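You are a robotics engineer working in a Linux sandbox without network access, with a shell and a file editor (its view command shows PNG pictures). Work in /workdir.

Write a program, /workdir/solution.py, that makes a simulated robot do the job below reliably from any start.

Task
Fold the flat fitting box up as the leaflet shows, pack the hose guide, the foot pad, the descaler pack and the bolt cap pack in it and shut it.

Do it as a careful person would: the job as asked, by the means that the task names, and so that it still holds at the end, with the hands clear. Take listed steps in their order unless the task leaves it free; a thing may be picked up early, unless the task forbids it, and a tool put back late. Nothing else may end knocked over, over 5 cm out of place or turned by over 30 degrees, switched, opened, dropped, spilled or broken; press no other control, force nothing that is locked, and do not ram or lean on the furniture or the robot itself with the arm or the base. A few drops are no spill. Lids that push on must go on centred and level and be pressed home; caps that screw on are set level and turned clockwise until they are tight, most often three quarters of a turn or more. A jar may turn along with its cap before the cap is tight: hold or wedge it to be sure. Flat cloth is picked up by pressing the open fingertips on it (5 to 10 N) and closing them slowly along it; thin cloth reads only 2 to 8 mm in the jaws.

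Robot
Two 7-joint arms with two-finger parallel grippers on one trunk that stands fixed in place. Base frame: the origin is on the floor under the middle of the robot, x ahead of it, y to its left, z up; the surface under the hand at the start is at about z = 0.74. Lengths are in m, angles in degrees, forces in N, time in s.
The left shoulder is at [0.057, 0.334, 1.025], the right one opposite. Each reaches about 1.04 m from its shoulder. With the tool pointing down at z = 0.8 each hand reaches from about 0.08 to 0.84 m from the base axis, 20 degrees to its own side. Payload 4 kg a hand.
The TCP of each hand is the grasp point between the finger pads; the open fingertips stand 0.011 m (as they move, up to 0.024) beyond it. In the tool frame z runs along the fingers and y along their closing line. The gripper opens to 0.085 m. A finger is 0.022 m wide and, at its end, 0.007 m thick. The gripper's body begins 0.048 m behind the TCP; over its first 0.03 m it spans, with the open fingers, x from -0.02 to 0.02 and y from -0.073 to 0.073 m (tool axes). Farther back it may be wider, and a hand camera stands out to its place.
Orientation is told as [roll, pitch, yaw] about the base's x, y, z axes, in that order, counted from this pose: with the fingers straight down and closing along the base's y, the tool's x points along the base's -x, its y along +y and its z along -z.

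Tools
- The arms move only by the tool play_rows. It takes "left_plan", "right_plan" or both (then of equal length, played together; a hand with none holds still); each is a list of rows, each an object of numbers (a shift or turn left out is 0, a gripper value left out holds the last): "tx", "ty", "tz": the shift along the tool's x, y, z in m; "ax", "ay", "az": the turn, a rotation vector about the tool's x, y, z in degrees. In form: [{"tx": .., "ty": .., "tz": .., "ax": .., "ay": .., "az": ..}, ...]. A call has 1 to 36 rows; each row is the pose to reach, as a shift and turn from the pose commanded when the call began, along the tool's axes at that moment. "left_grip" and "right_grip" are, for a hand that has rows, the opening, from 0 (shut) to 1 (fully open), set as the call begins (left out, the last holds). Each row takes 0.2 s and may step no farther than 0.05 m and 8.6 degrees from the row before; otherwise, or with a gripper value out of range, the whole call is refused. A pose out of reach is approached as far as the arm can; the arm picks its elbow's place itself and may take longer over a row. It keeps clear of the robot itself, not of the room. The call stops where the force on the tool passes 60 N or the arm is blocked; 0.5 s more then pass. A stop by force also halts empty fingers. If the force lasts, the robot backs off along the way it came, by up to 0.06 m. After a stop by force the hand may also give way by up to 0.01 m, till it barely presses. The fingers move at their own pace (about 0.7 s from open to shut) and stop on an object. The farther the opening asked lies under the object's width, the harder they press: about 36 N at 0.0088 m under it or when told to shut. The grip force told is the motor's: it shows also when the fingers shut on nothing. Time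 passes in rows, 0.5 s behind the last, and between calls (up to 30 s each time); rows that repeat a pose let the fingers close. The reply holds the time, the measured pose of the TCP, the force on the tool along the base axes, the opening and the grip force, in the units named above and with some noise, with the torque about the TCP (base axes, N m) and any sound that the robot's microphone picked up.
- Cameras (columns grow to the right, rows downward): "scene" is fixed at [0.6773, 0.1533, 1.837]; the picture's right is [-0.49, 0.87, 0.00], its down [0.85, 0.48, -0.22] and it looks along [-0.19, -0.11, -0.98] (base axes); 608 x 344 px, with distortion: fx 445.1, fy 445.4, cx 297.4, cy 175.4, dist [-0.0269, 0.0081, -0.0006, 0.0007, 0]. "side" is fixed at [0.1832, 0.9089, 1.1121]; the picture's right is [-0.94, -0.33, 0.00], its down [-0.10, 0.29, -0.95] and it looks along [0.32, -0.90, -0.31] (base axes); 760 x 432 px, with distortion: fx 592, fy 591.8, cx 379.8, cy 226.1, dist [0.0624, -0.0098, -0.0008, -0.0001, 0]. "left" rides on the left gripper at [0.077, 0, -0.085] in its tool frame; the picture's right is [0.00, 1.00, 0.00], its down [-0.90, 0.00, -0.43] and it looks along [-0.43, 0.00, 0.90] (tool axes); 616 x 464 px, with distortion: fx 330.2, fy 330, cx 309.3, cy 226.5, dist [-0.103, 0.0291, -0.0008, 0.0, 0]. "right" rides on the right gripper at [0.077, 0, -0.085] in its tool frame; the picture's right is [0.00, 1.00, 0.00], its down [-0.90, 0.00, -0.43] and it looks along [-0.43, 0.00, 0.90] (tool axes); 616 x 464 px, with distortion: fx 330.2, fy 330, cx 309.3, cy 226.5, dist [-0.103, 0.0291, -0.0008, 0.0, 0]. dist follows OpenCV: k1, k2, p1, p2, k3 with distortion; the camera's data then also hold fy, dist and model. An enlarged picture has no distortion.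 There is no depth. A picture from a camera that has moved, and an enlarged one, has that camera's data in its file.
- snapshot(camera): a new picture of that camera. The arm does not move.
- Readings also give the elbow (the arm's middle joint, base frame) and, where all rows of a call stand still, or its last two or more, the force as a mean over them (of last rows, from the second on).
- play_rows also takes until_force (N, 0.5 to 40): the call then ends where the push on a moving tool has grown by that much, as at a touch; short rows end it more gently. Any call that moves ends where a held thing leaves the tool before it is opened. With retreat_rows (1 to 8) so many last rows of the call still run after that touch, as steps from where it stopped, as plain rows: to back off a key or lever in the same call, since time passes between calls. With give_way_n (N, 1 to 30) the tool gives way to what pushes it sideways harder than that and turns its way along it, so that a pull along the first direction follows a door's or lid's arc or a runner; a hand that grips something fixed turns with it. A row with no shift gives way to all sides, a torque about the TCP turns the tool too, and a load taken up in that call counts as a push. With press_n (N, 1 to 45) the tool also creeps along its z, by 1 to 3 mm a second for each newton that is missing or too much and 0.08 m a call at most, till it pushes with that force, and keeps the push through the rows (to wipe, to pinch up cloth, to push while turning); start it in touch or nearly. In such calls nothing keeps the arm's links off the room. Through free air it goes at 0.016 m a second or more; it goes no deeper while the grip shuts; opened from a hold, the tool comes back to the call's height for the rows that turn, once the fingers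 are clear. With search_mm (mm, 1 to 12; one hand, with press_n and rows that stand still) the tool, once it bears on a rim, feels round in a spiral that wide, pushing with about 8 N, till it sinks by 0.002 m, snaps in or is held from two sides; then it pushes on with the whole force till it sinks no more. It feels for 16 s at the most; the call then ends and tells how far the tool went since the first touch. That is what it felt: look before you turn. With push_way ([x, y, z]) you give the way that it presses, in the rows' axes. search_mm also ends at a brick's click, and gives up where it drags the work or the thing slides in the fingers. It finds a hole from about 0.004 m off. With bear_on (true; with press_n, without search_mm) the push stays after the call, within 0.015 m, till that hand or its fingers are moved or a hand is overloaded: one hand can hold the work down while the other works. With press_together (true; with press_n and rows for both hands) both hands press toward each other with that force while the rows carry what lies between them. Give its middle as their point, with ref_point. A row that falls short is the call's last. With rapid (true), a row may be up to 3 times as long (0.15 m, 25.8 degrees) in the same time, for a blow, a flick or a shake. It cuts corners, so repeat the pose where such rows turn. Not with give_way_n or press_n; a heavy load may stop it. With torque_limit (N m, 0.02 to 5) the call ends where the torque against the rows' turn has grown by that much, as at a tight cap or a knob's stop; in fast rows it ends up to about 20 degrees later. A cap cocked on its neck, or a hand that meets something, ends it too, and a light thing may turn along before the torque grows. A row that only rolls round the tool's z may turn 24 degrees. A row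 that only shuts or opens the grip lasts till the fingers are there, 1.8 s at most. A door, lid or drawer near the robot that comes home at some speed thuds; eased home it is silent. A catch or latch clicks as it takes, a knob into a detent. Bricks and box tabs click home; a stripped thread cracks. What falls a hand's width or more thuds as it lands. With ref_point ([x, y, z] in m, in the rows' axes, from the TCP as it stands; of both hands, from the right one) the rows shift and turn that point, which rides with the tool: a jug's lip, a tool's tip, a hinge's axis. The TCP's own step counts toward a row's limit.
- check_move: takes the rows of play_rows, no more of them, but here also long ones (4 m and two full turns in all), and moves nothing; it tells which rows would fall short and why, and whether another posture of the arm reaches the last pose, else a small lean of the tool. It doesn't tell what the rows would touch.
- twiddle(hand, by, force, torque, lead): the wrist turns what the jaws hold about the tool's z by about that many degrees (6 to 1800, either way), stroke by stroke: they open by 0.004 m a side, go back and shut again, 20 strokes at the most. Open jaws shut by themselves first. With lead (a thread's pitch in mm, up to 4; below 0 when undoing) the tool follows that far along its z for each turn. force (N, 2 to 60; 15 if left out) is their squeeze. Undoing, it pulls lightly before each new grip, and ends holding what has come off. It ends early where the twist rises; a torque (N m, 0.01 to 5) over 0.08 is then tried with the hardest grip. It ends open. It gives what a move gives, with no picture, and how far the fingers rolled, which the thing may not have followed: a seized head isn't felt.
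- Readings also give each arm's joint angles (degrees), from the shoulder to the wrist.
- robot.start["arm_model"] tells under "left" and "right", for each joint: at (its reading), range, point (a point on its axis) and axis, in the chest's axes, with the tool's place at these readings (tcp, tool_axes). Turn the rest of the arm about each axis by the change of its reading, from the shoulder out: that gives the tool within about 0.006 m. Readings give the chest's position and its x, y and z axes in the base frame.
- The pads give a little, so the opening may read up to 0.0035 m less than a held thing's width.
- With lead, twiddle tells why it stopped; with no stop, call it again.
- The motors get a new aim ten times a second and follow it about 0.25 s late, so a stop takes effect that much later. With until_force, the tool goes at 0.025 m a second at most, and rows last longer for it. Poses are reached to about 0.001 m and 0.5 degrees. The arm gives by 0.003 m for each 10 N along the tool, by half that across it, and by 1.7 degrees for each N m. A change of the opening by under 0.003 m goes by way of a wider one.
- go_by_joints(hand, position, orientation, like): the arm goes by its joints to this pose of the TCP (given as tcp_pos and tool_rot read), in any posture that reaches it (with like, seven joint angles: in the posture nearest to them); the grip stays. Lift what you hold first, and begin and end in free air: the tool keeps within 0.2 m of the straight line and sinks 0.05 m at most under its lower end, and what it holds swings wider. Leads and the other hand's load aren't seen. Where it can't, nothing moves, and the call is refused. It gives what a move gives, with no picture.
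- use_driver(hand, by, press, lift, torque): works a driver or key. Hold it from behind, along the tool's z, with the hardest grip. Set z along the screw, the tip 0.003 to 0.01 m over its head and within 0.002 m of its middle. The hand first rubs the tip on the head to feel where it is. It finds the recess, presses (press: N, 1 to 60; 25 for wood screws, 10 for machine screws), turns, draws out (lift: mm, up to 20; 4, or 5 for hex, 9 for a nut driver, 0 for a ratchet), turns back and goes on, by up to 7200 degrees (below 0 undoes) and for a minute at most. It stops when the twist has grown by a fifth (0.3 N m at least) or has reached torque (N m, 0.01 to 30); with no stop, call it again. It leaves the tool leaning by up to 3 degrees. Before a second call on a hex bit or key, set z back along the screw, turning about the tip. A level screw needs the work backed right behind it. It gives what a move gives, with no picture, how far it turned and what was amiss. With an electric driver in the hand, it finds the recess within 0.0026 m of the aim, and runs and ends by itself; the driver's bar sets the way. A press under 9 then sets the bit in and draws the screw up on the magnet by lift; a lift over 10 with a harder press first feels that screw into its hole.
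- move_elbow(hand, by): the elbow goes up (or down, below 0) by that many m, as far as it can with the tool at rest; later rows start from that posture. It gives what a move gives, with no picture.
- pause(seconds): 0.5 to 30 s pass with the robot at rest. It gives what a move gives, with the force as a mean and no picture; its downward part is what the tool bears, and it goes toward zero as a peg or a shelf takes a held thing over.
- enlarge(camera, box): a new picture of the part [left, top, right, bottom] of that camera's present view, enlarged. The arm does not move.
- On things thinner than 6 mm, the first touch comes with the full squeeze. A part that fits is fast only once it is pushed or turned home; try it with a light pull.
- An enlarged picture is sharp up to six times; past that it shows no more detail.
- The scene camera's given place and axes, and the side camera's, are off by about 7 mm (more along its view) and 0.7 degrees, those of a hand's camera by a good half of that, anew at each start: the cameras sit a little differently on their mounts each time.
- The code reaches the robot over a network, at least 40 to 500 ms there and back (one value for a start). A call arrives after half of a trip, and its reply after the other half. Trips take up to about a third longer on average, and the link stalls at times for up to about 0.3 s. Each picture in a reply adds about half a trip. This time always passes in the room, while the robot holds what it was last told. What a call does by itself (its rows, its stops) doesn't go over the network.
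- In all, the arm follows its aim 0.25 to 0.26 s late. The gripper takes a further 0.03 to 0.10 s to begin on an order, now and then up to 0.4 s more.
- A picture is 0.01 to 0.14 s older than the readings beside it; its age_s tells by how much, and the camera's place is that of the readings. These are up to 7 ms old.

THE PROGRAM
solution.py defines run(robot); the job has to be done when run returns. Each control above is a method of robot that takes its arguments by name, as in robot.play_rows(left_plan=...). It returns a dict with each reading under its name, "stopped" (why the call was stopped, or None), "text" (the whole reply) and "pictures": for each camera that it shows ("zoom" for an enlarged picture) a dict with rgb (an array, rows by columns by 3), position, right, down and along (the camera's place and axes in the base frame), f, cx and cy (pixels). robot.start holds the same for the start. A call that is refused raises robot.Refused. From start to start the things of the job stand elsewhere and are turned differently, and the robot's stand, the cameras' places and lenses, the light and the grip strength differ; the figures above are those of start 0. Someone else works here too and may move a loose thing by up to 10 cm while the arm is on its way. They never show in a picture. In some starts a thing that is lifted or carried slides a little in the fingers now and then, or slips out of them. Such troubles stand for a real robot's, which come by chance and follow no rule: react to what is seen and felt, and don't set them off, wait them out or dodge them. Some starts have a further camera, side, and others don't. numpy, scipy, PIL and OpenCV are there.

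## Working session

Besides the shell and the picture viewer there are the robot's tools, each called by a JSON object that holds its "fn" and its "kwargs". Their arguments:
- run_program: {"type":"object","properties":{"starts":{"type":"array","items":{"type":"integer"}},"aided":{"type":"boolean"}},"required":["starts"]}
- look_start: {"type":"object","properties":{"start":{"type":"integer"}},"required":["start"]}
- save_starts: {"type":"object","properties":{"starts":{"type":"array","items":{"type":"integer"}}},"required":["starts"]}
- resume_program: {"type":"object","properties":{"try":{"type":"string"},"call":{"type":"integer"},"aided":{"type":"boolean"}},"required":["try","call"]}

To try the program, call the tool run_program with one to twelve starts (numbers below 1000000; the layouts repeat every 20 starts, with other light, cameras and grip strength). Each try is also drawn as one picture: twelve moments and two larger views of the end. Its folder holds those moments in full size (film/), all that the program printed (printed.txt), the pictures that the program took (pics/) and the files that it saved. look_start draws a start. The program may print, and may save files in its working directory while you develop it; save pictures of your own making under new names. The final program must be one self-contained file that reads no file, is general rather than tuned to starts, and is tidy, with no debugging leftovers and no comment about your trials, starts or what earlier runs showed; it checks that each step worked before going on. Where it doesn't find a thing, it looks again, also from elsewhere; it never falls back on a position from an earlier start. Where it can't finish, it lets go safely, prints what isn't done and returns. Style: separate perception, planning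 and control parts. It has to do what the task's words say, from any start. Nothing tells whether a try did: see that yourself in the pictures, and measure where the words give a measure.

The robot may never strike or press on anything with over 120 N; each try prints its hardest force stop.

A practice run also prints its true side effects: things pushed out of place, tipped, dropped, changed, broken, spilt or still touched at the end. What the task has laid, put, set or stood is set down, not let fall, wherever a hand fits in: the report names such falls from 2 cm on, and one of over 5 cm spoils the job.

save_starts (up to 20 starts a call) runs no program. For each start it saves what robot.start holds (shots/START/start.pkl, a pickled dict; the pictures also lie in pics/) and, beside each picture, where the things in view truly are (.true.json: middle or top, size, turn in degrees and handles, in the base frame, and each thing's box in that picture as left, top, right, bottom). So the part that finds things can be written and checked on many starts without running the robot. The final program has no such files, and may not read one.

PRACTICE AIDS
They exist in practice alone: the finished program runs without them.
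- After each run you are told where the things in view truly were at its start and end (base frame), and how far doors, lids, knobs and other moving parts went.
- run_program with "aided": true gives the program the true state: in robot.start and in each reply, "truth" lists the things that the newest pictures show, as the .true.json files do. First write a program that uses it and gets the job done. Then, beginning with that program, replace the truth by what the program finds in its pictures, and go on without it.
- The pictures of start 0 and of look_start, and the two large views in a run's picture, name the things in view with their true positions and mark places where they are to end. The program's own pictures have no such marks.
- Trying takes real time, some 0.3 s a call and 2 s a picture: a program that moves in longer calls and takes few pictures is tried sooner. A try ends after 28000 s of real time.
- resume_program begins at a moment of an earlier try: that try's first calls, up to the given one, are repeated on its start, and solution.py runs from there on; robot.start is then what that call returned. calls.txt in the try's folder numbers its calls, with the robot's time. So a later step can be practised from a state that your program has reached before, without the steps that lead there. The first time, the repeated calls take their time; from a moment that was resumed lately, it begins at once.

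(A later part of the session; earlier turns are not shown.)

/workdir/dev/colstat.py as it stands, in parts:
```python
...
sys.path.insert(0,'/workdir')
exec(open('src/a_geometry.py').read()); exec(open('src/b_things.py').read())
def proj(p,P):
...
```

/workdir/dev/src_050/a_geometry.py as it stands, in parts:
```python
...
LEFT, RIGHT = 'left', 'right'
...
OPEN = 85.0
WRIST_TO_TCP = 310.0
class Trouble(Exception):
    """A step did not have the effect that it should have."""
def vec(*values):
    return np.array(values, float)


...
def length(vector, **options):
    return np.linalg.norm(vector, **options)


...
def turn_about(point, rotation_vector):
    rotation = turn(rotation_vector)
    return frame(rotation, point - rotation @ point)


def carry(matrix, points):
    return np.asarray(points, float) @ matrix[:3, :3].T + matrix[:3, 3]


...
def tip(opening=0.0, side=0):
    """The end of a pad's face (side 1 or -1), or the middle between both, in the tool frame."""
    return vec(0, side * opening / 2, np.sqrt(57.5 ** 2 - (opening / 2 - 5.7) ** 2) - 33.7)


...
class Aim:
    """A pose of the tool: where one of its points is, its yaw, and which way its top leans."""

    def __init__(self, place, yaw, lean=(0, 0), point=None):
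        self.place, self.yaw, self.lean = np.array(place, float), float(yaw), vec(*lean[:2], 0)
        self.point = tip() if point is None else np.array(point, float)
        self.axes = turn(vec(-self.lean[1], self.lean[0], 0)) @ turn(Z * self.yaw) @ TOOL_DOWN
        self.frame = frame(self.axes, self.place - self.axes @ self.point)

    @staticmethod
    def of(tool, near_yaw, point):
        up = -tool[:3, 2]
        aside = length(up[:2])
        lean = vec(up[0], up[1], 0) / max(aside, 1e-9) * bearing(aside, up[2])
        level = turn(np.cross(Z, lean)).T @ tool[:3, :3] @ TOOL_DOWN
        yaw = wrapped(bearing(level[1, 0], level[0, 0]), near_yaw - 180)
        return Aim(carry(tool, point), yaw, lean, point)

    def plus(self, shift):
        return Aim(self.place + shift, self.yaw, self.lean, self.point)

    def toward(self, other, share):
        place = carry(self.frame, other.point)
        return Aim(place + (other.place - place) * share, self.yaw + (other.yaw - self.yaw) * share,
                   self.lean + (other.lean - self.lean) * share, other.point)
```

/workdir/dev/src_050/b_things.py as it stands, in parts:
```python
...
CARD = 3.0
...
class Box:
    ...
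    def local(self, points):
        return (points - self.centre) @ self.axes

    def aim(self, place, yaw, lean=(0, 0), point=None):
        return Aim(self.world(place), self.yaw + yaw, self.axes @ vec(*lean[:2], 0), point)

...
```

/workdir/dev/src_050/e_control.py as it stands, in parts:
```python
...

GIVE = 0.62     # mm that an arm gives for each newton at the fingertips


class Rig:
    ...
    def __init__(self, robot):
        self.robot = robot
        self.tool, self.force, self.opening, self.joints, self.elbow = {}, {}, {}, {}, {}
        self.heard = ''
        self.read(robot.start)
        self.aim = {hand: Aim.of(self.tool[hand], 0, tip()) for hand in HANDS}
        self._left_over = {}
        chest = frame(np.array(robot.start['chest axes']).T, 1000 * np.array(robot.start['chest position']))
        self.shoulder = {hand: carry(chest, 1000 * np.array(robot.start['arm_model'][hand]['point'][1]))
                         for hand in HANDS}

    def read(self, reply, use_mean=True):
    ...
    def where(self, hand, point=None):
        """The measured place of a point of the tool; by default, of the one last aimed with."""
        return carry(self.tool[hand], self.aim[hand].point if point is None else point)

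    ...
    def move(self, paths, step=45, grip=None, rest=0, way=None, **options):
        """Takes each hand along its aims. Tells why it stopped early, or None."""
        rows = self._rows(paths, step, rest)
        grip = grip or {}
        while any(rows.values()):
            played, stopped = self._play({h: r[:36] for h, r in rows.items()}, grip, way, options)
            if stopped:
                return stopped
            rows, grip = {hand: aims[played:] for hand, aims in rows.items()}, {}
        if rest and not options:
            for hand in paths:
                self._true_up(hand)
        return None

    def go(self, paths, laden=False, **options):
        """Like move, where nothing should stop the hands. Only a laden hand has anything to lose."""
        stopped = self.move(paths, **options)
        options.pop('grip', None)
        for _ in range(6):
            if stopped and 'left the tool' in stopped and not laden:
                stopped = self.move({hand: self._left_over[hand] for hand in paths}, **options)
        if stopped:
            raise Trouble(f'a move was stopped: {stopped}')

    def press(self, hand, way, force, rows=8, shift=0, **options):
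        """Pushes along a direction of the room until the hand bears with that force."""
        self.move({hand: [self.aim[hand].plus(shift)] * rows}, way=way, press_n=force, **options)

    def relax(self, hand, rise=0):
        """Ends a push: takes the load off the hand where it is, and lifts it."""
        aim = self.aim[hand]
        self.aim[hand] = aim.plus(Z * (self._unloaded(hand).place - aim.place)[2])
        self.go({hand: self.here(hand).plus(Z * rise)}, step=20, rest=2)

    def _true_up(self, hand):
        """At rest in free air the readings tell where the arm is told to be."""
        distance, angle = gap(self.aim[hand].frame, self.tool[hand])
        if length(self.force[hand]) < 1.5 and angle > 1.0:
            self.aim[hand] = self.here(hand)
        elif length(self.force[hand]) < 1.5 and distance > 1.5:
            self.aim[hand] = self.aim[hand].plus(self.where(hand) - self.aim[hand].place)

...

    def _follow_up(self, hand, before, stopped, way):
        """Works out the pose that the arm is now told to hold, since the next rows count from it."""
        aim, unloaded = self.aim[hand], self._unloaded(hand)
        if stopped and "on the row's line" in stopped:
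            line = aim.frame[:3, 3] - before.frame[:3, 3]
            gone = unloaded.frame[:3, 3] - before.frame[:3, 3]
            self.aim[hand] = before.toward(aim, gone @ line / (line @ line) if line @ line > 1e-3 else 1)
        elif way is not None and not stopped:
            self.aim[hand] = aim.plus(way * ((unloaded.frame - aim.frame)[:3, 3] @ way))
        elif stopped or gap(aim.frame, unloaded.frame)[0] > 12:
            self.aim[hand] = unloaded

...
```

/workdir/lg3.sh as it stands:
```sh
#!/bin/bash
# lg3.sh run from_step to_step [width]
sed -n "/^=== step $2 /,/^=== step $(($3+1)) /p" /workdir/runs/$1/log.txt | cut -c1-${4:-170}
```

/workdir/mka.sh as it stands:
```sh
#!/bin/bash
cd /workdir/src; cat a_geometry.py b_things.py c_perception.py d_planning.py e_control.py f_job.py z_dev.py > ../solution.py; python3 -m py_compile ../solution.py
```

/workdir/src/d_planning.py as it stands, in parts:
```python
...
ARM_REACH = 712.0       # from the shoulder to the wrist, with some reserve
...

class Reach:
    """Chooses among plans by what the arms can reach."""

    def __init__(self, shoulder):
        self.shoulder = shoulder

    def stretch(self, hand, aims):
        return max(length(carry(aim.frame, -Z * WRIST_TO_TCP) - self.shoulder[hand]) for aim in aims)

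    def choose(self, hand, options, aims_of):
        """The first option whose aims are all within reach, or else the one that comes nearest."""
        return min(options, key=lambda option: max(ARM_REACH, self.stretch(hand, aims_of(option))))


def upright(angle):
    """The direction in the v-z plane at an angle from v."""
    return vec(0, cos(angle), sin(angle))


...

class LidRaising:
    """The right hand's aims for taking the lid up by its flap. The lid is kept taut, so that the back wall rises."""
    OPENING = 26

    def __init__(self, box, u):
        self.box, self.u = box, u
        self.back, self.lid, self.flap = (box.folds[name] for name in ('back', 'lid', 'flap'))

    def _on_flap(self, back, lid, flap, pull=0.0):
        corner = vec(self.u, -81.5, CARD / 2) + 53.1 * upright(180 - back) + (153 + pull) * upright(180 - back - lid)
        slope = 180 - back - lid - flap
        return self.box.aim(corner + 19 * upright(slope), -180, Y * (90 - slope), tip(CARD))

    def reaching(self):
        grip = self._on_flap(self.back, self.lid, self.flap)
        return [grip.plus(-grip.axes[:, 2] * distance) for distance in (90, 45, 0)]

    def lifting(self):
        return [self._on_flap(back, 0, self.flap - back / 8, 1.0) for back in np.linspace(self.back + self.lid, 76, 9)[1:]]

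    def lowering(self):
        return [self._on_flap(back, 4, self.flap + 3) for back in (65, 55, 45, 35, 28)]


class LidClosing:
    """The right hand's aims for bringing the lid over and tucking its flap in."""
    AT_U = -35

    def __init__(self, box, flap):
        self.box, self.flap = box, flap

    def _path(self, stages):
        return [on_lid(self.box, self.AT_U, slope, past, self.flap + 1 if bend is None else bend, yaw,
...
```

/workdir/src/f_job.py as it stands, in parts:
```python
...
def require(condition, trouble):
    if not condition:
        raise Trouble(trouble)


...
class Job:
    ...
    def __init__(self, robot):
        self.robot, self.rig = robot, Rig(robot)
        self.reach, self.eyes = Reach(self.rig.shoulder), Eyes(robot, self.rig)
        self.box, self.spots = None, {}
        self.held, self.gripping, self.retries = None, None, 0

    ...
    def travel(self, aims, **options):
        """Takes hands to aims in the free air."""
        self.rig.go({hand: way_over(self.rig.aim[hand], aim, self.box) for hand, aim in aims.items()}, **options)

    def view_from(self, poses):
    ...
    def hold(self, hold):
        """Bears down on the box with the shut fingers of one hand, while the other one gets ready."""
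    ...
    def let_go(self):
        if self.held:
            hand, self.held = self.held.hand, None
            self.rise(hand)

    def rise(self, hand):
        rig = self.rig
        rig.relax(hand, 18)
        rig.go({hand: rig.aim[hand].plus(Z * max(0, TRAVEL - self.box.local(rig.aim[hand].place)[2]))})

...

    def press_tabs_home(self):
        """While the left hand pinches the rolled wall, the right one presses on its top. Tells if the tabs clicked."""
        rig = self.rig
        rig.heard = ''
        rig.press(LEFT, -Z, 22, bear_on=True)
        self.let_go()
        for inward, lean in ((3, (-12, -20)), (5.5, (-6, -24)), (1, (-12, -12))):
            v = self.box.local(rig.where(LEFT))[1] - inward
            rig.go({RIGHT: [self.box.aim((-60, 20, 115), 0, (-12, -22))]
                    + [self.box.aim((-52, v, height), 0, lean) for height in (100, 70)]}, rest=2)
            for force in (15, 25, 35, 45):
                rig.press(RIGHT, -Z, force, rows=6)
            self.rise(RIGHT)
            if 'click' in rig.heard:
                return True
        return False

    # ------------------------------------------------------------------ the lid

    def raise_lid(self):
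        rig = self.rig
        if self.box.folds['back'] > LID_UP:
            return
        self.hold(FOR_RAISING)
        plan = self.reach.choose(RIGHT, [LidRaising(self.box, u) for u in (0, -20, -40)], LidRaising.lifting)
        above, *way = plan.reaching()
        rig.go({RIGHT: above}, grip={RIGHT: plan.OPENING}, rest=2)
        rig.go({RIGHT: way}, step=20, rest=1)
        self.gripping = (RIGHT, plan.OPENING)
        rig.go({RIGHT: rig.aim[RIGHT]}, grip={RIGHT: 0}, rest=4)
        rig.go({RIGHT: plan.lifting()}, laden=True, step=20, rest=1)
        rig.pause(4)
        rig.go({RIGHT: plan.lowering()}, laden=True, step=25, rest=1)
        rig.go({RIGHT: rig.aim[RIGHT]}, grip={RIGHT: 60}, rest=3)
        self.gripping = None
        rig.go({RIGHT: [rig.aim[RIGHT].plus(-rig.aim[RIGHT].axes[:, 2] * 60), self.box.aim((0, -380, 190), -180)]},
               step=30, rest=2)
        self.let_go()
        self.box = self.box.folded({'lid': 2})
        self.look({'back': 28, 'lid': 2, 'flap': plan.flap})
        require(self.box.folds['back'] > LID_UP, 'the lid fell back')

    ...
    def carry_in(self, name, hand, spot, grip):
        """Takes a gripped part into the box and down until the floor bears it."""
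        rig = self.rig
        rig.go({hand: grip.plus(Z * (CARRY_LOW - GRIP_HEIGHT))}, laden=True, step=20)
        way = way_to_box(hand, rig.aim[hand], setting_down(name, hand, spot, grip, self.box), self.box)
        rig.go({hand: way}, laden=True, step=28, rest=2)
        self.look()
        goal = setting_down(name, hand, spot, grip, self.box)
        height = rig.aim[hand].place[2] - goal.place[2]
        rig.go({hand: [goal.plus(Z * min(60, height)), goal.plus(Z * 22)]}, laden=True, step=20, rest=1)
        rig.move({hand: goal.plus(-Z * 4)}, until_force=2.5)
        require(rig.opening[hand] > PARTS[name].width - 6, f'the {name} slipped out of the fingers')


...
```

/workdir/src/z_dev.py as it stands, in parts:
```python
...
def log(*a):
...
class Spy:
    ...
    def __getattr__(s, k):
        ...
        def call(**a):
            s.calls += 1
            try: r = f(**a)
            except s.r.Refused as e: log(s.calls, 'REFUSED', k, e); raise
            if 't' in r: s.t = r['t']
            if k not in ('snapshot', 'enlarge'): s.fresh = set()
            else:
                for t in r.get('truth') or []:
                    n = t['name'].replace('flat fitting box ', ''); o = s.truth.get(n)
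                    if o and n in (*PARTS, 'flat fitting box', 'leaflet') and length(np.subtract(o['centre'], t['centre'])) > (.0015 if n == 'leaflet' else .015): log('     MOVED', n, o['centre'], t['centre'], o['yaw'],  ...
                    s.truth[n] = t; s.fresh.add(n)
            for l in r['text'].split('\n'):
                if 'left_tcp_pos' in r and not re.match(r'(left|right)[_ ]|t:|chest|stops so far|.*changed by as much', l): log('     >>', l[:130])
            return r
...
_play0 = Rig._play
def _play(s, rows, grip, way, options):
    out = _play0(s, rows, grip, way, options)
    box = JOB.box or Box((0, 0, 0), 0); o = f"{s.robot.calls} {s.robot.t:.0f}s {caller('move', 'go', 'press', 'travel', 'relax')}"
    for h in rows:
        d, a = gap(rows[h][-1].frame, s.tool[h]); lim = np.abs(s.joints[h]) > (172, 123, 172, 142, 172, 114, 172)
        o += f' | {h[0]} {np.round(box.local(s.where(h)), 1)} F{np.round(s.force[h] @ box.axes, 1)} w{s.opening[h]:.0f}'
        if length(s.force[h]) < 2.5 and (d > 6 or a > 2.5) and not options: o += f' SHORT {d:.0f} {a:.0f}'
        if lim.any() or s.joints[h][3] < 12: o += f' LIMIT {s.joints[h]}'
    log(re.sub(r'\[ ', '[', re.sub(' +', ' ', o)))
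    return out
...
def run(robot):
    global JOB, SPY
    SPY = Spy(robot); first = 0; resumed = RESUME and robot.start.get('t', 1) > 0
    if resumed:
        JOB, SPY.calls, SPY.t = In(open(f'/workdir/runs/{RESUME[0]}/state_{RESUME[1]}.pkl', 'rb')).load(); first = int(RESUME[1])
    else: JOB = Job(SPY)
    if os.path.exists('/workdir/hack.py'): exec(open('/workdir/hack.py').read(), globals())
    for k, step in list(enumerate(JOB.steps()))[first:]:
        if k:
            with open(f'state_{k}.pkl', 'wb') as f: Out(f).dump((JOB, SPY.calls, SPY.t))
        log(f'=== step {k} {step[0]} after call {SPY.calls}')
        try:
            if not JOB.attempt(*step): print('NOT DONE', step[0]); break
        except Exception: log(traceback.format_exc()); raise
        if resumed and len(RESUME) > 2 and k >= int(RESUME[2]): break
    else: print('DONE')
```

```bash
cd /workdir; mkdir -p dev/src_055; cp src/* dev/src_055/; python3 - <<'E'
import re
def sub(f, a, b):
    s = open(f).read(); assert s.count(a) == 1, (f, a, s.count(a)); open(f, 'w').write(s.replace(a, b))
C='src/e_control.py'
sub(C, "GIVE = 0.62     # mm that an arm gives for each newton at the fingertips\n",
"GIVE = 0.62     # mm that an arm gives for each newton at the fingertips\nOUT_OF_REACH = 'out of reach'\n")
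sub(C, '''        while any(rows.values()):
            played, stopped = self._play({h: r[:36] for h, r in rows.items()}, grip, way, options)
            if stopped:
                return stopped
            rows, grip = {hand: aims[played:] for hand, aims in rows.items()}, {}
''', '''        self._goal = {hand: aims[-1] for hand, aims in rows.items()}
        while any(rows.values()):
            done, stopped = self._play({h: r[:36] for h, r in rows.items()}, grip, way, options)
            rows, grip = {hand: aims[done:] for hand, aims in rows.items()}, {}
            if stopped:
                self._left_over = {hand: aims or self._goal[hand] for hand, aims in rows.items()}
                return stopped
''')
sub(C, "        self._left_over = {}\n", "        self._goal, self._left_over = {}, {}\n")
sub(C, '''    def go(self, paths, laden=False, **options):
        """Like move, where nothing should stop the hands. Only a laden hand has anything to lose."""
        stopped = self.move(paths, **options)
        options.pop('grip', None)
        for _ in range(6):
            if stopped and 'left the tool' in stopped and not laden:
                stopped = self.move({hand: self._left_over[hand] for hand in paths}, **options)
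        if stopped:
            raise Trouble(f'a move was stopped: {stopped}')
''', '''    def go(self, paths, laden=False, slack=20, **options):
        """Like move, where nothing should stop the hands. Only a laden hand has anything to lose.

        Rows that are out of reach are skipped, but the hands must end within `slack` of their last aims.
        """
        stopped = self.move(paths, **options)
        options.pop('grip', None)
        for _ in range(6):
            if stopped and (OUT_OF_REACH in stopped and self._miss() > 8 or 'left the tool' in stopped and not laden):
                stopped = self.move(self._left_over, **options)
        if stopped and not (OUT_OF_REACH in stopped and self._miss() < slack):
            raise Trouble(f'a move was stopped: {stopped}')

    def reaches(self, hand, aims):
        """Whether the arm gets along these aims from where it is."""
        try:
            return 'fall short' not in self.robot.check_move(**{f'{hand}_plan': self._plan(hand, aims)})['text']
        except self.robot.Refused:
            return False
''')
sub(C, '''    def _true_up(self, hand):''', '''    def _miss(self):
        return max(length(self.where(hand, goal.point) - goal.place) for hand, goal in self._goal.items())

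    def _true_up(self, hand):''')
s = open(C).read()
i = s.index('    def _play('); j = s.index('    def _follow_up(')
s = s[:i] + '''    def _plan(self, hand, aims):
        """Aims as rows: shifts and turns from the pose that the arm is told to hold."""
        steps = [np.linalg.inv(self.aim[hand].frame) @ aim.frame for aim in aims]
        rows = [np.r_[step[:3, 3] / 1000, Rotation.from_matrix(step[:3, :3]).as_rotvec(degrees=True)] for step in steps]
        return [dict(zip(('tx', 'ty', 'tz', 'ax', 'ay', 'az'), row.tolist())) for row in rows]

    def _play(self, rows, grip, way, options):
        """One call. Tells how many rows it has dealt with, and why it stopped early."""
        call = dict(options)
        for hand, aims in rows.items():
            call[f'{hand}_plan'] = self._plan(hand, aims)
            if hand in grip:
                call[f'{hand}_grip'] = float(np.clip(grip[hand] / OPEN, 0, 1))
            if way is not None:
                call['push_way'] = (way @ self.aim[hand].axes).tolist()
        reply = self.read(self.robot.play_rows(**call), use_mean=way is None)
        stopped = reply['stopped'] or ' '.join(re.findall(OUT_OF_REACH + '.*', reply['text'])) or None
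        named = re.search(r'row (\\d+)', stopped or '')
        last = min(len(aims), int(named.group(1))) if named else len(aims)
        for hand, aims in rows.items():
            before, self.aim[hand] = ([self.aim[hand]] + aims)[last - 1:last + 1]
            self._follow_up(hand, before, stopped, way)
        return last - bool(reply['stopped']), stopped

''' + s[j:]
s = s[:s.index('\n    @staticmethod\n    def _row')]
open(C, 'w').write(s)

P='src/d_planning.py'
s = open(P).read()
i = s.index('class Reach:'); j = s.index('def upright(')
s = s[:i] + '''class Reach:
    """Chooses among plans by what the arms can reach."""

    def __init__(self, shoulder, reaches):
        self.shoulder, self.reaches = shoulder, reaches

    def stretch(self, hand, aims):
        return max(length(carry(aim.frame, -Z * WRIST_TO_TCP) - self.shoulder[hand]) for aim in aims)

    def choose(self, hand, options, aims_of):
        """The first option whose aims the arm gets along with ease, or else the one that stretches it least."""
        options = sorted(options, key=lambda option: max(ARM_REACH, self.stretch(hand, aims_of(option))))
        return next((option for option in options if self.reaches(hand, aims_of(option))), options[0])


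''' + s[j:]
i = s.index('class LidRaising:'); j = s.index('class LidClosing:')
s = s[:i] + '''class LidRaising:
    """The right hand's aims for taking the lid up by its flap. The lid is kept taut, so that the back wall rises."""
    OPENING = 26

    def __init__(self, box, u, tilt, steepest):
        """The hand grips at `u` and tilts toward the robot; it turns the flap no farther than the slope `steepest`."""
        self.box, self.u, self.tilt, self.steepest = box, u, tilt, steepest
        self.back, self.lid, self.flap = (box.folds[name] for name in ('back', 'lid', 'flap'))

    def _on_flap(self, back, lid, flap, pull=0.0):
        corner = vec(self.u, -81.5, CARD / 2) + 53.1 * upright(180 - back) + (153 + pull) * upright(180 - back - lid)
        slope = max(self.steepest, 180 - back - lid - flap)
        return self.box.aim(corner + 19 * upright(slope), -180, Y * (90 - slope), tip(CARD)).turned(Y * self.tilt)

    def reaching(self):
        grip = self._on_flap(self.back, self.lid, self.flap)
        return [grip.plus(-grip.axes[:, 2] * distance) for distance in (90, 45, 0)]

    def lifting(self):
        backs = np.linspace(self.back + self.lid, 80, 9)[1:]
        return [self._on_flap(back, 0, self.flap - back / 8, 1.0) for back in backs]

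    def lowering(self):
        return [self._on_flap(back, 4, self.flap + 3) for back in (65, 55, 45, 35, 28)]

    def whole(self):
        return self.reaching() + self.lifting() + self.lowering()


''' + s[j:]
open(P, 'w').write(s)

sub('src/a_geometry.py', '''    def toward(self, other, share):''', '''    def turned(self, rotation_vector):
        """Turned about its point, along the tool's axes."""
        return Aim.of(self.frame @ turn_about(self.point, rotation_vector), self.yaw, self.point)

    def toward(self, other, share):''')
J='src/f_job.py'
sub(J, "Reach(self.rig.shoulder)", "Reach(self.rig.shoulder, self.rig.reaches)")
sub(J, "for hand, aim in aims.items()}, **options)", "for hand, aim in aims.items()},\n                    slack=np.inf, **options)")
sub(J, "        plan = self.reach.choose(RIGHT, [LidRaising(self.box, u) for u in (0, -20, -40)], LidRaising.lifting)\n",
"""        options = ((0, 0, 50), (-15, 12, 50), (-30, 20, 55), (-30, 20, 65), (-30, 20, 75))
        plan = self.reach.choose(RIGHT, [LidRaising(self.box, *option) for option in options], LidRaising.whole)
""")
sub(J, '''        rig.move({hand: goal.plus(-Z * 4)}, until_force=2.5)
''', '''        rig.move({hand: goal.plus(-Z * 4)}, until_force=2.5)
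        require(rig.where(hand)[2] < goal.place[2] + 12, f'the {name} does not get down to the floor')
''')
D='src/z_dev.py'
sub(D, "if 'left_tcp_pos' in r and not re.match(r'(left|right)[_ ]|t:|chest|stops so far|.*changed by as much', l): log('     >>', l[:130])",
 "if 'out of reach' in l or 'fall short' in l or 'left_tcp_pos' in r and not re.match(r'(left|right)[_ ]|t:|chest|stops so far|.*changed by as much', l): log('     >>', l[:170])")
sub(D, "    if os.path.exists('/workdir/hack.py')", "    JOB.reach = Reach(JOB.rig.shoulder, JOB.rig.reaches)\n    if os.path.exists('/workdir/hack.py')")
E
sed -n '/def move/,$p' src/e_control.py; ./mka.sh
```

```text
    def move(self, paths, step=45, grip=None, rest=0, way=None, **options):
        """Takes each hand along its aims. Tells why it stopped early, or None."""
        rows = self._rows(paths, step, rest)
        grip = grip or {}
        self._goal = {hand: aims[-1] for hand, aims in rows.items()}
        while any(rows.values()):
            done, stopped = self._play({h: r[:36] for h, r in rows.items()}, grip, way, options)
            rows, grip = {hand: aims[done:] for hand, aims in rows.items()}, {}
            if stopped:
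                self._left_over = {hand: aims or self._goal[hand] for hand, aims in rows.items()}
                return stopped
        if rest and not options:
            for hand in paths:
                self._true_up(hand)
        return None

    def go(self, paths, laden=False, slack=20, **options):
        """Like move, where nothing should stop the hands. Only a laden hand has anything to lose.

        Rows that are out of reach are skipped, but the hands must end within `slack` of their last aims.
        """
        stopped = self.move(paths, **options)
        options.pop('grip', None)
        for _ in range(6):
            if stopped and (OUT_OF_REACH in stopped and self._miss() > 8 or 'left the tool' in stopped and not laden):
                stopped = self.move(self._left_over, **options)
        if stopped and not (OUT_OF_REACH in stopped and self._miss() < slack):
            raise Trouble(f'a move was stopped: {stopped}')

    def reaches(self, hand, aims):
        """Whether the arm gets along these aims from where it is."""
        try:
            return 'fall short' not in self.robot.check_move(**{f'{hand}_plan': self._plan(hand, aims)})['text']
        except self.robot.Refused:
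            return False

    def press(self, hand, way, force, rows=8, shift=0, **options):
        """Pushes along a direction of the room until the hand bears with that force."""
        self.move({hand: [self.aim[hand].plus(shift)] * rows}, way=way, press_n=force, **options)

    def relax(self, hand, rise=0):
        """Ends a push: takes the load off the hand where it is, and lifts it."""
        aim = self.aim[hand]
        self.aim[hand] = aim.plus(Z * (self._unloaded(hand).place - aim.place)[2])
        self.go({hand: self.here(hand).plus(Z * rise)}, step=20, rest=2)

    def _miss(self):
        return max(length(self.where(hand, goal.point) - goal.place) for hand, goal in self._goal.items())

    def _true_up(self, hand):
        """At rest in free air the readings tell where the arm is told to be."""
        distance, angle = gap(self.aim[hand].frame, self.tool[hand])
        if length(self.force[hand]) < 1.5 and angle > 1.0:
            self.aim[hand] = self.here(hand)
        elif length(self.force[hand]) < 1.5 and distance > 1.5:
            self.aim[hand] = self.aim[hand].plus(self.where(hand) - self.aim[hand].place)

    def _rows(self, paths, step, rest):
        paths = {hand: path if isinstance(path, list) else [path] for hand, path in paths.items()}
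        legs = max(map(len, paths.values()))
        paths = {hand: [self.aim[hand]] + path + path[-1:] * (legs - len(path)) for hand, path in paths.items()}
        rows = {hand: [] for hand in paths}
        for leg in range(legs):
            count = 1 + int(max(abs(path[leg].yaw - path[leg + 1].yaw) for path in paths.values()) / 90)
            while True:
                cut = {hand: [path[leg].toward(path[leg + 1], k / count) for k in range(count + 1)]
                       for hand, path in paths.items()}
                excess = max(max(np.divide(gap(a.frame, b.frame), (step, 8.3)))
                             for aims in cut.values() for a, b in zip(aims, aims[1:]))
                if excess <= 1.001:
                    break
                count = max(count + 1, int(count * excess))
            for hand in rows:
                rows[hand] += cut[hand][1:]
        return {hand: aims + aims[-1:] * rest for hand, aims in rows.items()}

    def _plan(self, hand, aims):
        """Aims as rows: shifts and turns from the pose that the arm is told to hold."""
        steps = [np.linalg.inv(self.aim[hand].frame) @ aim.frame for aim in aims]
        rows = [np.r_[step[:3, 3] / 1000, Rotation.from_matrix(step[:3, :3]).as_rotvec(degrees=True)] for step in steps]
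        return [dict(zip(('tx', 'ty', 'tz', 'ax', 'ay', 'az'), row.tolist())) for row in rows]

    def _play(self, rows, grip, way, options):
        """One call. Tells how many rows it has dealt with, and why it stopped early."""
        call = dict(options)
        for hand, aims in rows.items():
            call[f'{hand}_plan'] = self._plan(hand, aims)
            if hand in grip:
                call[f'{hand}_grip'] = float(np.clip(grip[hand] / OPEN, 0, 1))
            if way is not None:
                call['push_way'] = (way @ self.aim[hand].axes).tolist()
        reply = self.read(self.robot.play_rows(**call), use_mean=way is None)
        stopped = reply['stopped'] or ' '.join(re.findall(OUT_OF_REACH + '.*', reply['text'])) or None
        named = re.search(r'row (\d+)', stopped or '')
        last = min(len(aims), int(named.group(1))) if named else len(aims)
        for hand, aims in rows.items():
            before, self.aim[hand] = ([self.aim[hand]] + aims)[last - 1:last + 1]
            self._follow_up(hand, before, stopped, way)
        return last - bool(reply['stopped']), stopped

    def _follow_up(self, hand, before, stopped, way):
        """Works out the pose that the arm is now told to hold, since the next rows count from it."""
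        aim, unloaded = self.aim[hand], self._unloaded(hand)
        if stopped and "on the row's line" in stopped:
            line = aim.frame[:3, 3] - before.frame[:3, 3]
            gone = unloaded.frame[:3, 3] - before.frame[:3, 3]
            self.aim[hand] = before.toward(aim, gone @ line / (line @ line) if line @ line > 1e-3 else 1)
        elif way is not None and not stopped:
            self.aim[hand] = aim.plus(way * ((unloaded.frame - aim.frame)[:3, 3] @ way))
        elif stopped or gap(aim.frame, unloaded.frame)[0] > 12:
            self.aim[hand] = unloaded
```

```bash
cd /workdir; python3 - <<'E'
J='src/f_job.py'
s = open(J).read()
i = s.index('    def press_tabs_home('); j = s.index('    # ------------------------------------------------------------------ the lid')
s = s[:i] + '''    def press_tabs_home(self):
        """While the left hand pinches the rolled wall, the right one presses on its top. Tells if the tabs clicked."""
        rig = self.rig
        rig.heard = ''
        rig.press(LEFT, -Z, 22, bear_on=True)
        self.let_go()
        for inward, lean, pinch in ((3, (-12, -20), 6), (1, (-12, -12), 8.5), (4, (-6, -24), 3)):
            v = self.box.local(rig.where(LEFT))[1] - inward
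            rig.go({RIGHT: [self.box.aim((-60, 20, 115), 0, (-12, -22))]
                    + [self.box.aim((-52, v, height), 0, lean) for height in (100, 70)]}, rest=2)
            rig.press(RIGHT, -Z, 15, rows=6, bear_on=True)
            rig.relax(LEFT)
            rig.go({LEFT: rig.aim[LEFT]}, grip={LEFT: pinch}, rest=3)
            for force in (25, 35, 45):
                rig.press(RIGHT, -Z, force, rows=6, shift=0.6 * rig.force[RIGHT] * (1, 1, 0))
            self.rise(RIGHT)
            if 'click' in rig.heard:
                return True
        return False

''' + s[j:]
open(J, 'w').write(s)
E
./mka.sh; echo "050_start111 7" > resume.txt
```

```text
(no output)
```

{"fn": "resume_program", "kwargs": {"try": "050_start111", "call": 125, "aided": true}}

```text
start 111: the program ran to its end; ended at 575 s after 269 calls; force stops 0; side effects: pressed on rack with the arm or base; picture: runs/056_start111/film.png
truly, at the start (base frame, m): flat fitting box middle [0.434, 0.205, 0.75], turned 177.0 degrees; hose guide middle [0.56, 0.542, 0.757], turned 155.0 degrees; flat fitting box inside top [0.434, 0.203, 0.752], turned 177.0 degrees; foot pad middle [0.286, 0.421, 0.757], turned -130.0 degrees; descaler pack middle [0.523, -0.242, 0.757], turned -177.0 degrees; bolt cap pack middle [0.296, -0.159, 0.757], turned -91.0 degrees; flat fitting box lid middle [0.423, -0.006, 0.75], turned to 0.0 degrees (shut 90.0, open 0.0); flat fitting box right lid wing middle [0.318, -0.004, 0.75], turned to 0.0 degrees (shut 90.0, open 0.0); flat fitting box lid flap middle [0.418, -0.104, 0.75], turned to 0.0 degrees (shut 90.0, open 0.0); flat fitting box back wall middle [0.429, 0.097, 0.75], turned to -0.0 degrees (shut 90.0, open 0.0);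 flat fitting box right back ear middle [0.313, 0.103, 0.75], turned to 0.0 degrees (shut 90.0, open 0.0); flat fitting box left lid wing middle [0.528, -0.015, 0.75], turned to 0.0 degrees (shut 90.0, open 0.0); flat fitting box left back ear middle [0.544, 0.092, 0.75], turned to 0.0 degrees (shut 90.0, open 0.0); flat fitting box inner wall middle [0.443, 0.372, 0.75], turned to -0.0 degrees (shut 90.0, open 0.0); fitting box kit board middle [0.521, 0.132, 0.744], turned -93.0 degrees; flat fitting box wall top middle [0.441, 0.343, 0.75], turned to -0.0 degrees (shut 90.0, open 0.0)
truly, at the end (base frame, m): flat fitting box middle [0.436, 0.21, 0.75], turned 179.0 degrees; hose guide middle [0.56, 0.543, 0.757], turned 155.0 degrees; flat fitting box inside top [0.436, 0.208, 0.752], turned 179.0 degrees; foot pad middle [0.286, 0.421, 0.757], turned -130.0 degrees; descaler pack middle [0.523, -0.242, 0.757], turned -177.0 degrees; bolt cap pack middle [0.296, -0.159, 0.757], turned -91.0 degrees; flat fitting box wall top middle [0.437, 0.288, 0.803], turned to 92.1 degrees (shut 90.0, open 0.0); flat fitting box left front ear middle [0.497, 0.287, 0.777], turned to 89.6 degrees (shut 90.0, open 0.0); flat fitting box front wall middle [0.437, 0.291, 0.777], turned to 89.5 degrees (shut 90.0, open 0.0); flat fitting box inner wall middle [0.437, 0.284, 0.777], turned to 87.2 degrees (shut 90.0, open 0.0); flat fitting box lid flap middle [0.43, -0.089, 0.769], turned to 59.1 degrees (shut 90.0, open 0.0); flat fitting box right front ear middle [0.377, 0.289, 0.777], turned to 89.6 degrees (shut 90.0, open 0.0); flat fitting box right lid wing middle [0.347, -0.004, 0.771], turned to 89.7 degrees (shut 90.0, open 0.0); flat fitting box left side middle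 [0.525, 0.208, 0.777], turned to 89.7 degrees (shut 90.0, open 0.0); flat fitting box lid middle [0.432, -0.002, 0.75], turned to -0.0 degrees (shut 90.0, open 0.0); flat fitting box right side middle [0.346, 0.211, 0.777], turned to 89.7 degrees (shut 90.0, open 0.0)
truly, parts that move: flat fitting box lid turns from 90 (shut) to 0 (open) degrees: 0 at the start, -0.3 to 2.5 on the way, -0 at the end; flat fitting box right lid wing turns from 90 (shut) to 0 (open) degrees: 0 at the start, 0 to 154.9 on the way, 89.7 at the end; flat fitting box lid flap turns from 90 (shut) to 0 (open) degrees: 0 at the start, 0 to 103.6 on the way, 59.1 at the end; flat fitting box back wall turns from 90 (shut) to 0 (open) degrees: -0 at the start, -0.2 to 0.4 on the way, -0.1 at the end; flat fitting box right back ear turns from 90 (shut) to 0 (open) degrees: 0 at the start, -76 to 162 on the way, 92.6 at the end; flat fitting box left lid wing turns from 90 (shut) to 0 (open) degrees: 0 at the start, 0 to 157.1 on the way, 90.6 at the end; flat fitting box left back ear turns from 90 (shut) to 0 (open) degrees: 0 at the start, -78.5 to 160.2 on the way, 91.6 at the end; flat fitting box inner wall turns from 90 (shut) to 0 (open) degrees: -0 at the start, -0 to 126.9 on the way, 87.2 at the end
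Trouble in "raise the lid": a move was stopped: out of reach, approached as far as the arm can: row 1 (row 1: joint 4 at its end (1 is at the shoulder); short by 0.006 m and 1.0 degrees)
Trouble in "raise the lid": a move was stopped: out of reach, approached as far as the arm can: row 1 (row 1: joint 4 at its end (1 is at the shoulder); short by 0.015 m and 2.0 degrees)
Trouble in "raise the lid": a move was stopped: out of reach, approached as far as the arm can: row 1 (row 1: joint 4 at its end (1 is at the shoulder); short by 0.008 m and 1.0 degrees)
Trouble in "raise the lid": a move was stopped: stopped in row 3 (right hand): the arm was blocked; the commanded pose is now the measured one
Trouble in "raise the lid": a move was stopped: stopped in row 2 (right hand): the arm was blocked (upper arm on something outside); the commanded pose is now the measured one
NOT DONE raise the lid
```

```bash
cd /workdir; ./lg3.sh 056_start111 7 7 130 | sed -n '18,50p'; ./lg3.sh 056_start111 11 11 220 | head -70
```

```text
146 272s roll_front:1411 | l [54.3 70.8 25.1] F[-4.4 0.1 22. ] w25
147 273s roll_front:1411 | l [50. 72.4 35.9] F[1.4 -3.2 0. ] w22
148 275s roll_front:1411 | l [51.9 76.1 25.3] F[-6.1 -2.5 14.4] w13
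149 277s roll_front:1411 | l [52. 78.1 23.4] F[-1.6 -2.1 1. ] w9
150 279s press_tabs_home:1429 | l [52.2 78.1 23.2] F[-9. -2.8 25.2] w9
151 280s rise:1277 | r [0.4 -37.9 16.2] F[0.1 0.3 0.4] w0
152 282s rise:1278 | r [-2.9 -35.8 121.2] F[-0.1 -1. 0. ] w0
153 285s press_tabs_home:1433 | r [-54.8 77.7 69.9] F[0.1 0.3 -0.6] w0
154 286s press_tabs_home:1435 | r [-53.4 78.2 60.7] F[-1.6 -3.8 15. ] w0
155 288s press_tabs_home:1436 | l [54. 80.4 23. ] F[-1.1 0.3 -4.2] w9
156 291s press_tabs_home:1437 | l [54.2 80.2 22.9] F[0. 0.9 -0.8] w9
157 292s press_tabs_home:1439 | r [-52.7 80.5 60.5] F[-3.2 -4.7 25.4] w0
158 294s press_tabs_home:1439 | r [-52.7 80.4 59.7] F[-0.3 -4.6 33.6] w0
     >> heard: click, click
159 296s press_tabs_home:1439 | r [-52.5 79.6 57.7] F[-3.8 -9.4 44.7] w0
160 298s rise:1277 | r [-53.1 79.1 64.6] F[-0.1 0. 0. ] w0 SHORT 11 0
161 299s rise:1278 | r [-55.4 78.7 125.1] F[0.1 -0.7 0.4] w0
162 301s roll_front:1414 | l [53.8 78.9 26.3] F[0.3 -0.3 -0.4] w10
163 303s roll_front:1415 | l [53.8 79.1 26.3] F[0. -0.1 0. ] w29
164 305s roll_front:1417 | l [56.9 79.5 130.7] F[-0.2 0.4 0.4] w29 | r [-82.5 -118.5 127.1] F[0.2 -0.7 -0.2] w0
  LOOK 2 roll_front:1419 [437.3 209.6 749.6] -1.3 ag 1.00 front=89 | err [0.3 0.6 0.6] -0.3 tilt 0 front=90 ridge=80 inner=100
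=== step 8 fold the far wing after call 167
=== step 11 raise the lid after call 239
240 411s rise:1277 | l [1.1 -169.5 28.1] F[-0.3 0.3 0.6] w0 SHORT 7 1
241 412s rise:1278 | l [2.6 -169.6 125.1] F[-0.7 -0. 0.1] w0
242 416s hold:1257 | l [49.1 73. 128.3] F[0. 0.2 0. ] w0 | r [-0.1 -350.4 125.6] F[0.1 -0.2 0.1] w0
  LOOK 11 hold:1258 [437.4 211.4 749.6] -1.4 ag 1.00 | err [1.4 0.4 0.6] -0.4 tilt 0 ridge=79 inner=100
246 418s hold:1261 | l [51.8 74.9 65.7] F[-0.4 0.2 -0.1] w0
247 420s hold:1263 | l [51.9 73.7 57.4] F[-5.2 0.7 30.1] w0
248 422s hold:1264 | l [51.8 73.8 57.4] F[0.6 -0.3 30.1] w0
  LOOK 12 hold:1265 [437.6 211.3 749.6] -1.5 ag 0.99 | err [1.6 0.3 0.6] -0.5 tilt 0 ridge=80 inner=100
     >> right hand would fall short: row 1, 2 (row 1: joint 4 at its end (1 is at the shoulder); short by 0.012 m and 3.0 degrees; another posture of the arm reaches the last pos
     >> right hand would fall short: row 1, 2 (row 1: joint 4 at its end (1 is at the shoulder); short by 0.012 m and 3.0 degrees; another posture of the arm reaches the last pos
     >> right hand would fall short: row 1, 2 (row 1: joint 4 at its end (1 is at the shoulder); short by 0.012 m and 3.0 degrees; another posture of the arm reaches the last pos
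     >> right hand would fall short: row 11 (row 11: joint 6 at its end (1 is at the shoulder); short by 0.01 m and 2.0 degrees; another posture of the arm reaches the last pose)
     >> right hand would fall short: row 11, 12 (row 11: joint 6 at its end (1 is at the shoulder); short by 0.04 m and 9.0 degrees; another posture of the arm reaches the last p
     >> right hand out of reach, approached as far as the arm can: row 3 (row 3: joint 4 at its end (1 is at the shoulder); short by 0.011 m and 3.0 degrees)
257 425s raise_lid:1455 | r [-53. -342.5 96.8] F[-0.5 -0.4 0. ] w26 SHORT 11 3 LIMIT [-42. 52.6 -83.1 144.8 -69.8 -32.9 50.4]
     >> right hand out of reach, approached as far as the arm can: row 1 (row 1: joint 4 at its end (1 is at the shoulder); short by 0.012 m and 3.0 degrees)
258 426s raise_lid:1455 | r [-53. -342.5 96.8] F[0.2 0.7 0.1] w26 SHORT 11 3 LIMIT [-42. 52.6 -83.1 144.7 -69.8 -32.8 50.3]
     >> right hand out of reach, approached as far as the arm can: row 1 (row 1: joint 4 at its end (1 is at the shoulder); short by 0.01 m and 3.0 degrees)
259 427s raise_lid:1455 | r [-52.4 -342.7 96.4] F[0.1 0.5 -0.7] w26 SHORT 12 3 LIMIT [-42. 55.2 -85.3 144.7 -71.4 -36.2 51.9]
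     >> right hand out of reach, approached as far as the arm can: row 1 (row 1: joint 4 at its end (1 is at the shoulder); short by 0.012 m and 3.0 degrees)
260 428s raise_lid:1455 | r [-52.6 -342.7 96.4] F[0.5 0. 1.1] w26 SHORT 12 3 LIMIT [-42. 55.2 -85.3 144.8 -71.3 -36.2 51.8]
     >> right hand out of reach, approached as far as the arm can: row 1 (row 1: joint 4 at its end (1 is at the shoulder); short by 0.011 m and 3.0 degrees)
261 429s raise_lid:1455 | r [-52.6 -341.8 96.3] F[-0.2 -0.2 -0.3] w26 SHORT 11 3 LIMIT [-41.9 55.2 -85.3 144.7 -71.3 -36.2 51.7]
     >> right hand out of reach, approached as far as the arm can: row 1 (row 1: joint 4 at its end (1 is at the shoulder); short by 0.011 m and 3.0 degrees)
262 430s raise_lid:1455 | r [-53. -341.3 95.6] F[-0. 0.2 -1. ] w26 SHORT 10 3 LIMIT [-40.7 55. -85.4 145.2 -70.4 -37.7 49.6]
     >> right hand out of reach, approached as far as the arm can: row 1 (row 1: joint 4 at its end (1 is at the shoulder); short by 0.011 m and 2.0 degrees)
263 430s raise_lid:1455 | r [-52.5 -341.3 95.7] F[-0.1 -0.4 0.8] w26 SHORT 11 2 LIMIT [-40.7 54.9 -85.3 145.1 -70.4 -37.6 49.6]
     >> right hand out of reach, approached as far as the arm can: row 1 (row 1: joint 4 at its end (1 is at the shoulder); short by 0.009 m and 1.0 degrees)
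264 431s raise_lid:1456 | r [-50. -337.1 88.9] F[-0. 0.6 -0.2] w26 SHORT 84 3 LIMIT [-39. 57.8 -85.3 145. -69. -40.7 48.9]
     >> right hand out of reach, approached as far as the arm can: row 2 (row 2: joint 4 at its end (1 is at the shoulder); short by 0.012 m and 1.0 degrees)
265 432s raise_lid:1456 | r [-45.9 -330.5 79.5] F[0.4 0. 0.7] w26 SHORT 72 2 LIMIT [-35.7 61.6 -85.5 145. -66.8 -46.2 46.8]
     >> right hand out of reach, approached as far as the arm can: row 1 (row 1: joint 4 at its end (1 is at the shoulder); short by 0.008 m and 1.0 degrees)
266 433s raise_lid:1456 | r [-44.1 -327. 73.7] F[-0.4 -0.2 -0.6] w26 SHORT 65 2 LIMIT [-34.3 63.8 -85.3 144.8 -65.6 -48.6 46.2]
     >> right hand out of reach, approached as far as the arm can: row 1 (row 1: joint 4 at its end (1 is at the shoulder); short by 0.008 m and 1.0 degrees)
267 434s raise_lid:1456 | r [-43.4 -326.6 71.7] F[0.4 -0.2 -0.5] w26 SHORT 63 2 LIMIT [-34.1 64.2 -84.9 144.8 -65.1 -48.7 46.1]
     >> right hand out of reach, approached as far as the arm can: row 1 (row 1: joint 4 at its end (1 is at the shoulder); short by 0.016 m and 2.0 degrees)
268 434s raise_lid:1456 | r [-42.4 -324.6 68.7] F[0. -0.6 -0.2] w26 SHORT 59 2 LIMIT [-33.1 65.8 -85.4 144.9 -64.5 -51. 45.2]
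     >> right hand out of reach, approached as far as the arm can: row 1 (row 1: joint 4 at its end (1 is at the shoulder); short by 0.007 m and 1.0 degrees)
269 436s raise_lid:1456 | r [-41.1 -320.7 62.7] F[0.1 0.2 -0.1] w26 SHORT 52 2 LIMIT [-31.8 67.9 -85.2 144.8 -63.4 -53.3 44.8]
     >> right hand out of reach, approached as far as the arm can: row 1 (row 1: joint 4 at its end (1 is at the shoulder); short by 0.006 m and 1.0 degrees)
270 436s raise_lid:1456 | r [-40.3 -318. 57.7] F[0.3 0.5 -0.9] w26 SHORT 46 1 LIMIT [-30.6 69.9 -85.2 145.1 -61.8 -55.9 44.1]
PRINT Trouble in "raise the lid": a move was stopped: out of reach, approached as far as the arm can: row 1 (row 1: joint 4 at its end (1 is at the shoulder); short by 0.006 m and 1.0 degrees)
271 438s withdraw:1291 | l [51.2 74.5 61.5] F[-0.1 -0. 0.2] w0
272 440s withdraw:1293 | l [51.4 116.9 153.1] F[-0.2 -0. 0.2] w0
273 441s withdraw:1291 | r [-38.7 -318.2 56.5] F[0. 0.2 0.2] w26 LIMIT [-30.7 70. -84.9 145. -61.7 -55.7 44.3]
     >> right hand out of reach, approached as far as the arm can: row 2 (row 2: joint 4 at its end (1 is at the shoulder); short by 0.017 m and 0.0 degrees)
274 442s withdraw:1293 | r [-43.5 -325.4 71.4] F[-0.3 0.2 0.1] w26 SHORT 85 1 LIMIT [-33.1 64.2 -85.4 144.9 -65.6 -50.1 45.1]
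275 446s view_from:1211 | l [0.3 108.8 240.2] F[-0.1 0.3 0.1] w0 | r [-1. -270.3 240.9] F[0.3 -0.4 0.8] w26 LIMIT [0.2 67.8 -113.7 83.8 -111.4 -114.1 175.4]
  LOOK 13 look_afresh:1218 [435.6 211.5 749.6] -1.2 ag 0.99 back=-1 lid=1 flap=58 | err [-0.4 0.5 0.6] -0.2 tilt 0 ridge=80 inner=99 lid=0 flap=59
279 454s hold:1257 | l [48.9 73.7 124.5] F[0.3 0.2 -0.1] w0 | r [-1.9 -349.9 125.2] F[-0.1 0. -0.2] w26
  LOOK 14 hold:1258 [437. 211.8 749.6] -1.4 ag 1.00 | err [1. 0.8 0.6] -0.4 tilt 0 ridge=80 inner=99
283 456s hold:1261 | l [48.1 72.7 65.1] F[0.8 0.4 -0.2] w0
284 458s hold:1263 | l [48.1 71.3 56.4] F[-5.3 0.2 30. ] w0
285 460s hold:1264 | l [48.2 71.3 56.2] F[0. -0.6 31. ] w0
  LOOK 15 hold:1265 [437.2 211.6 749.6] -1.4 ag 0.99 | err [1.2 0.6 0.6] -0.4 tilt 0 
     >> right hand would fall short: row 1, 2 (row 1: joint 4 at its end (1 is at the shoulder); short by 0.012 m and 3.0 degrees; another posture of the arm reaches the last pos
     >> right hand would fall short: row 1, 2 (row 1: joint 4 at its end (1 is at the shoulder); short by 0.012 m and 3.0 degrees; another posture of the arm reaches the last pos
     >> right hand would fall short: row 1, 2 (row 1: joint 4 at its end (1 is at the shoulder); short by 0.012 m and 3.0 degrees; another posture of the arm reaches the last pos
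     >> right hand would fall short: row 11 (row 11: joint 6 at its end (1 is at the shoulder); short by 0.009 m and 2.0 degrees; another posture of the arm reaches the last pose
     >> right hand would fall short: row 10, 11, 12 (row 10: joint 6 at its end (1 is at the shoulder); short by 0.005 m and 1.0 degrees; another posture of the arm reaches the l
     >> right hand out of reach, approached as far as the arm can: row 3 (row 3: joint 4 at its end (1 is at the shoulder); short by 0.012 m and 3.0 degrees)
294 464s raise_lid:1455 | r [-52.5 -343.3 96.2] F[0.2 0. 1.1] w26 SHORT 12 3 LIMIT [-42.9 60.5 -89.1 145.1 -72.6 -41.3 54.4]
     >> right hand out of reach, approached as far as the arm can: row 1 (row 1: joint 4 at its end (1 is at the shoulder); short by 0.011 m and 3.0 degrees)
295 464s raise_lid:1455 | r [-52.2 -342.5 96. ] F[0.4 -0.2 0.6] w26 SHORT 12 3 LIMIT [-42.7 56.5 -85.4 145.1 -69.9 -36.3 51.7]
     >> right hand out of reach, approached as far as the arm can: row 1 (row 1: joint 4 at its end (1 is at the shoulder); short by 0.012 m and 3.0 degrees)
296 465s raise_lid:1455 | r [-51.4 -342.2 96.3] F[0.5 0.3 0.6] w26 SHORT 12 3 LIMIT [-42.3 56. -85.3 144.7 -70.8 -36.2 52.1]
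     >> right hand out of reach, approached as far as the arm can: row 1 (row 1: joint 4 at its end (1 is at the shoulder); short by 0.013 m and 3.0 degrees)
297 466s raise_lid:1455 | r [-52.2 -341.9 96.1] F[-0.1 0.9 0.4] w26 SHORT 12 3 LIMIT [-42.3 56. -85.3 144.8 -70.7 -36.3 52. ]
     >> right hand out of reach, approached as far as the arm can: row 1 (row 1: joint 4 at its end (1 is at the shoulder); short by 0.01 m and 3.0 degrees)
```

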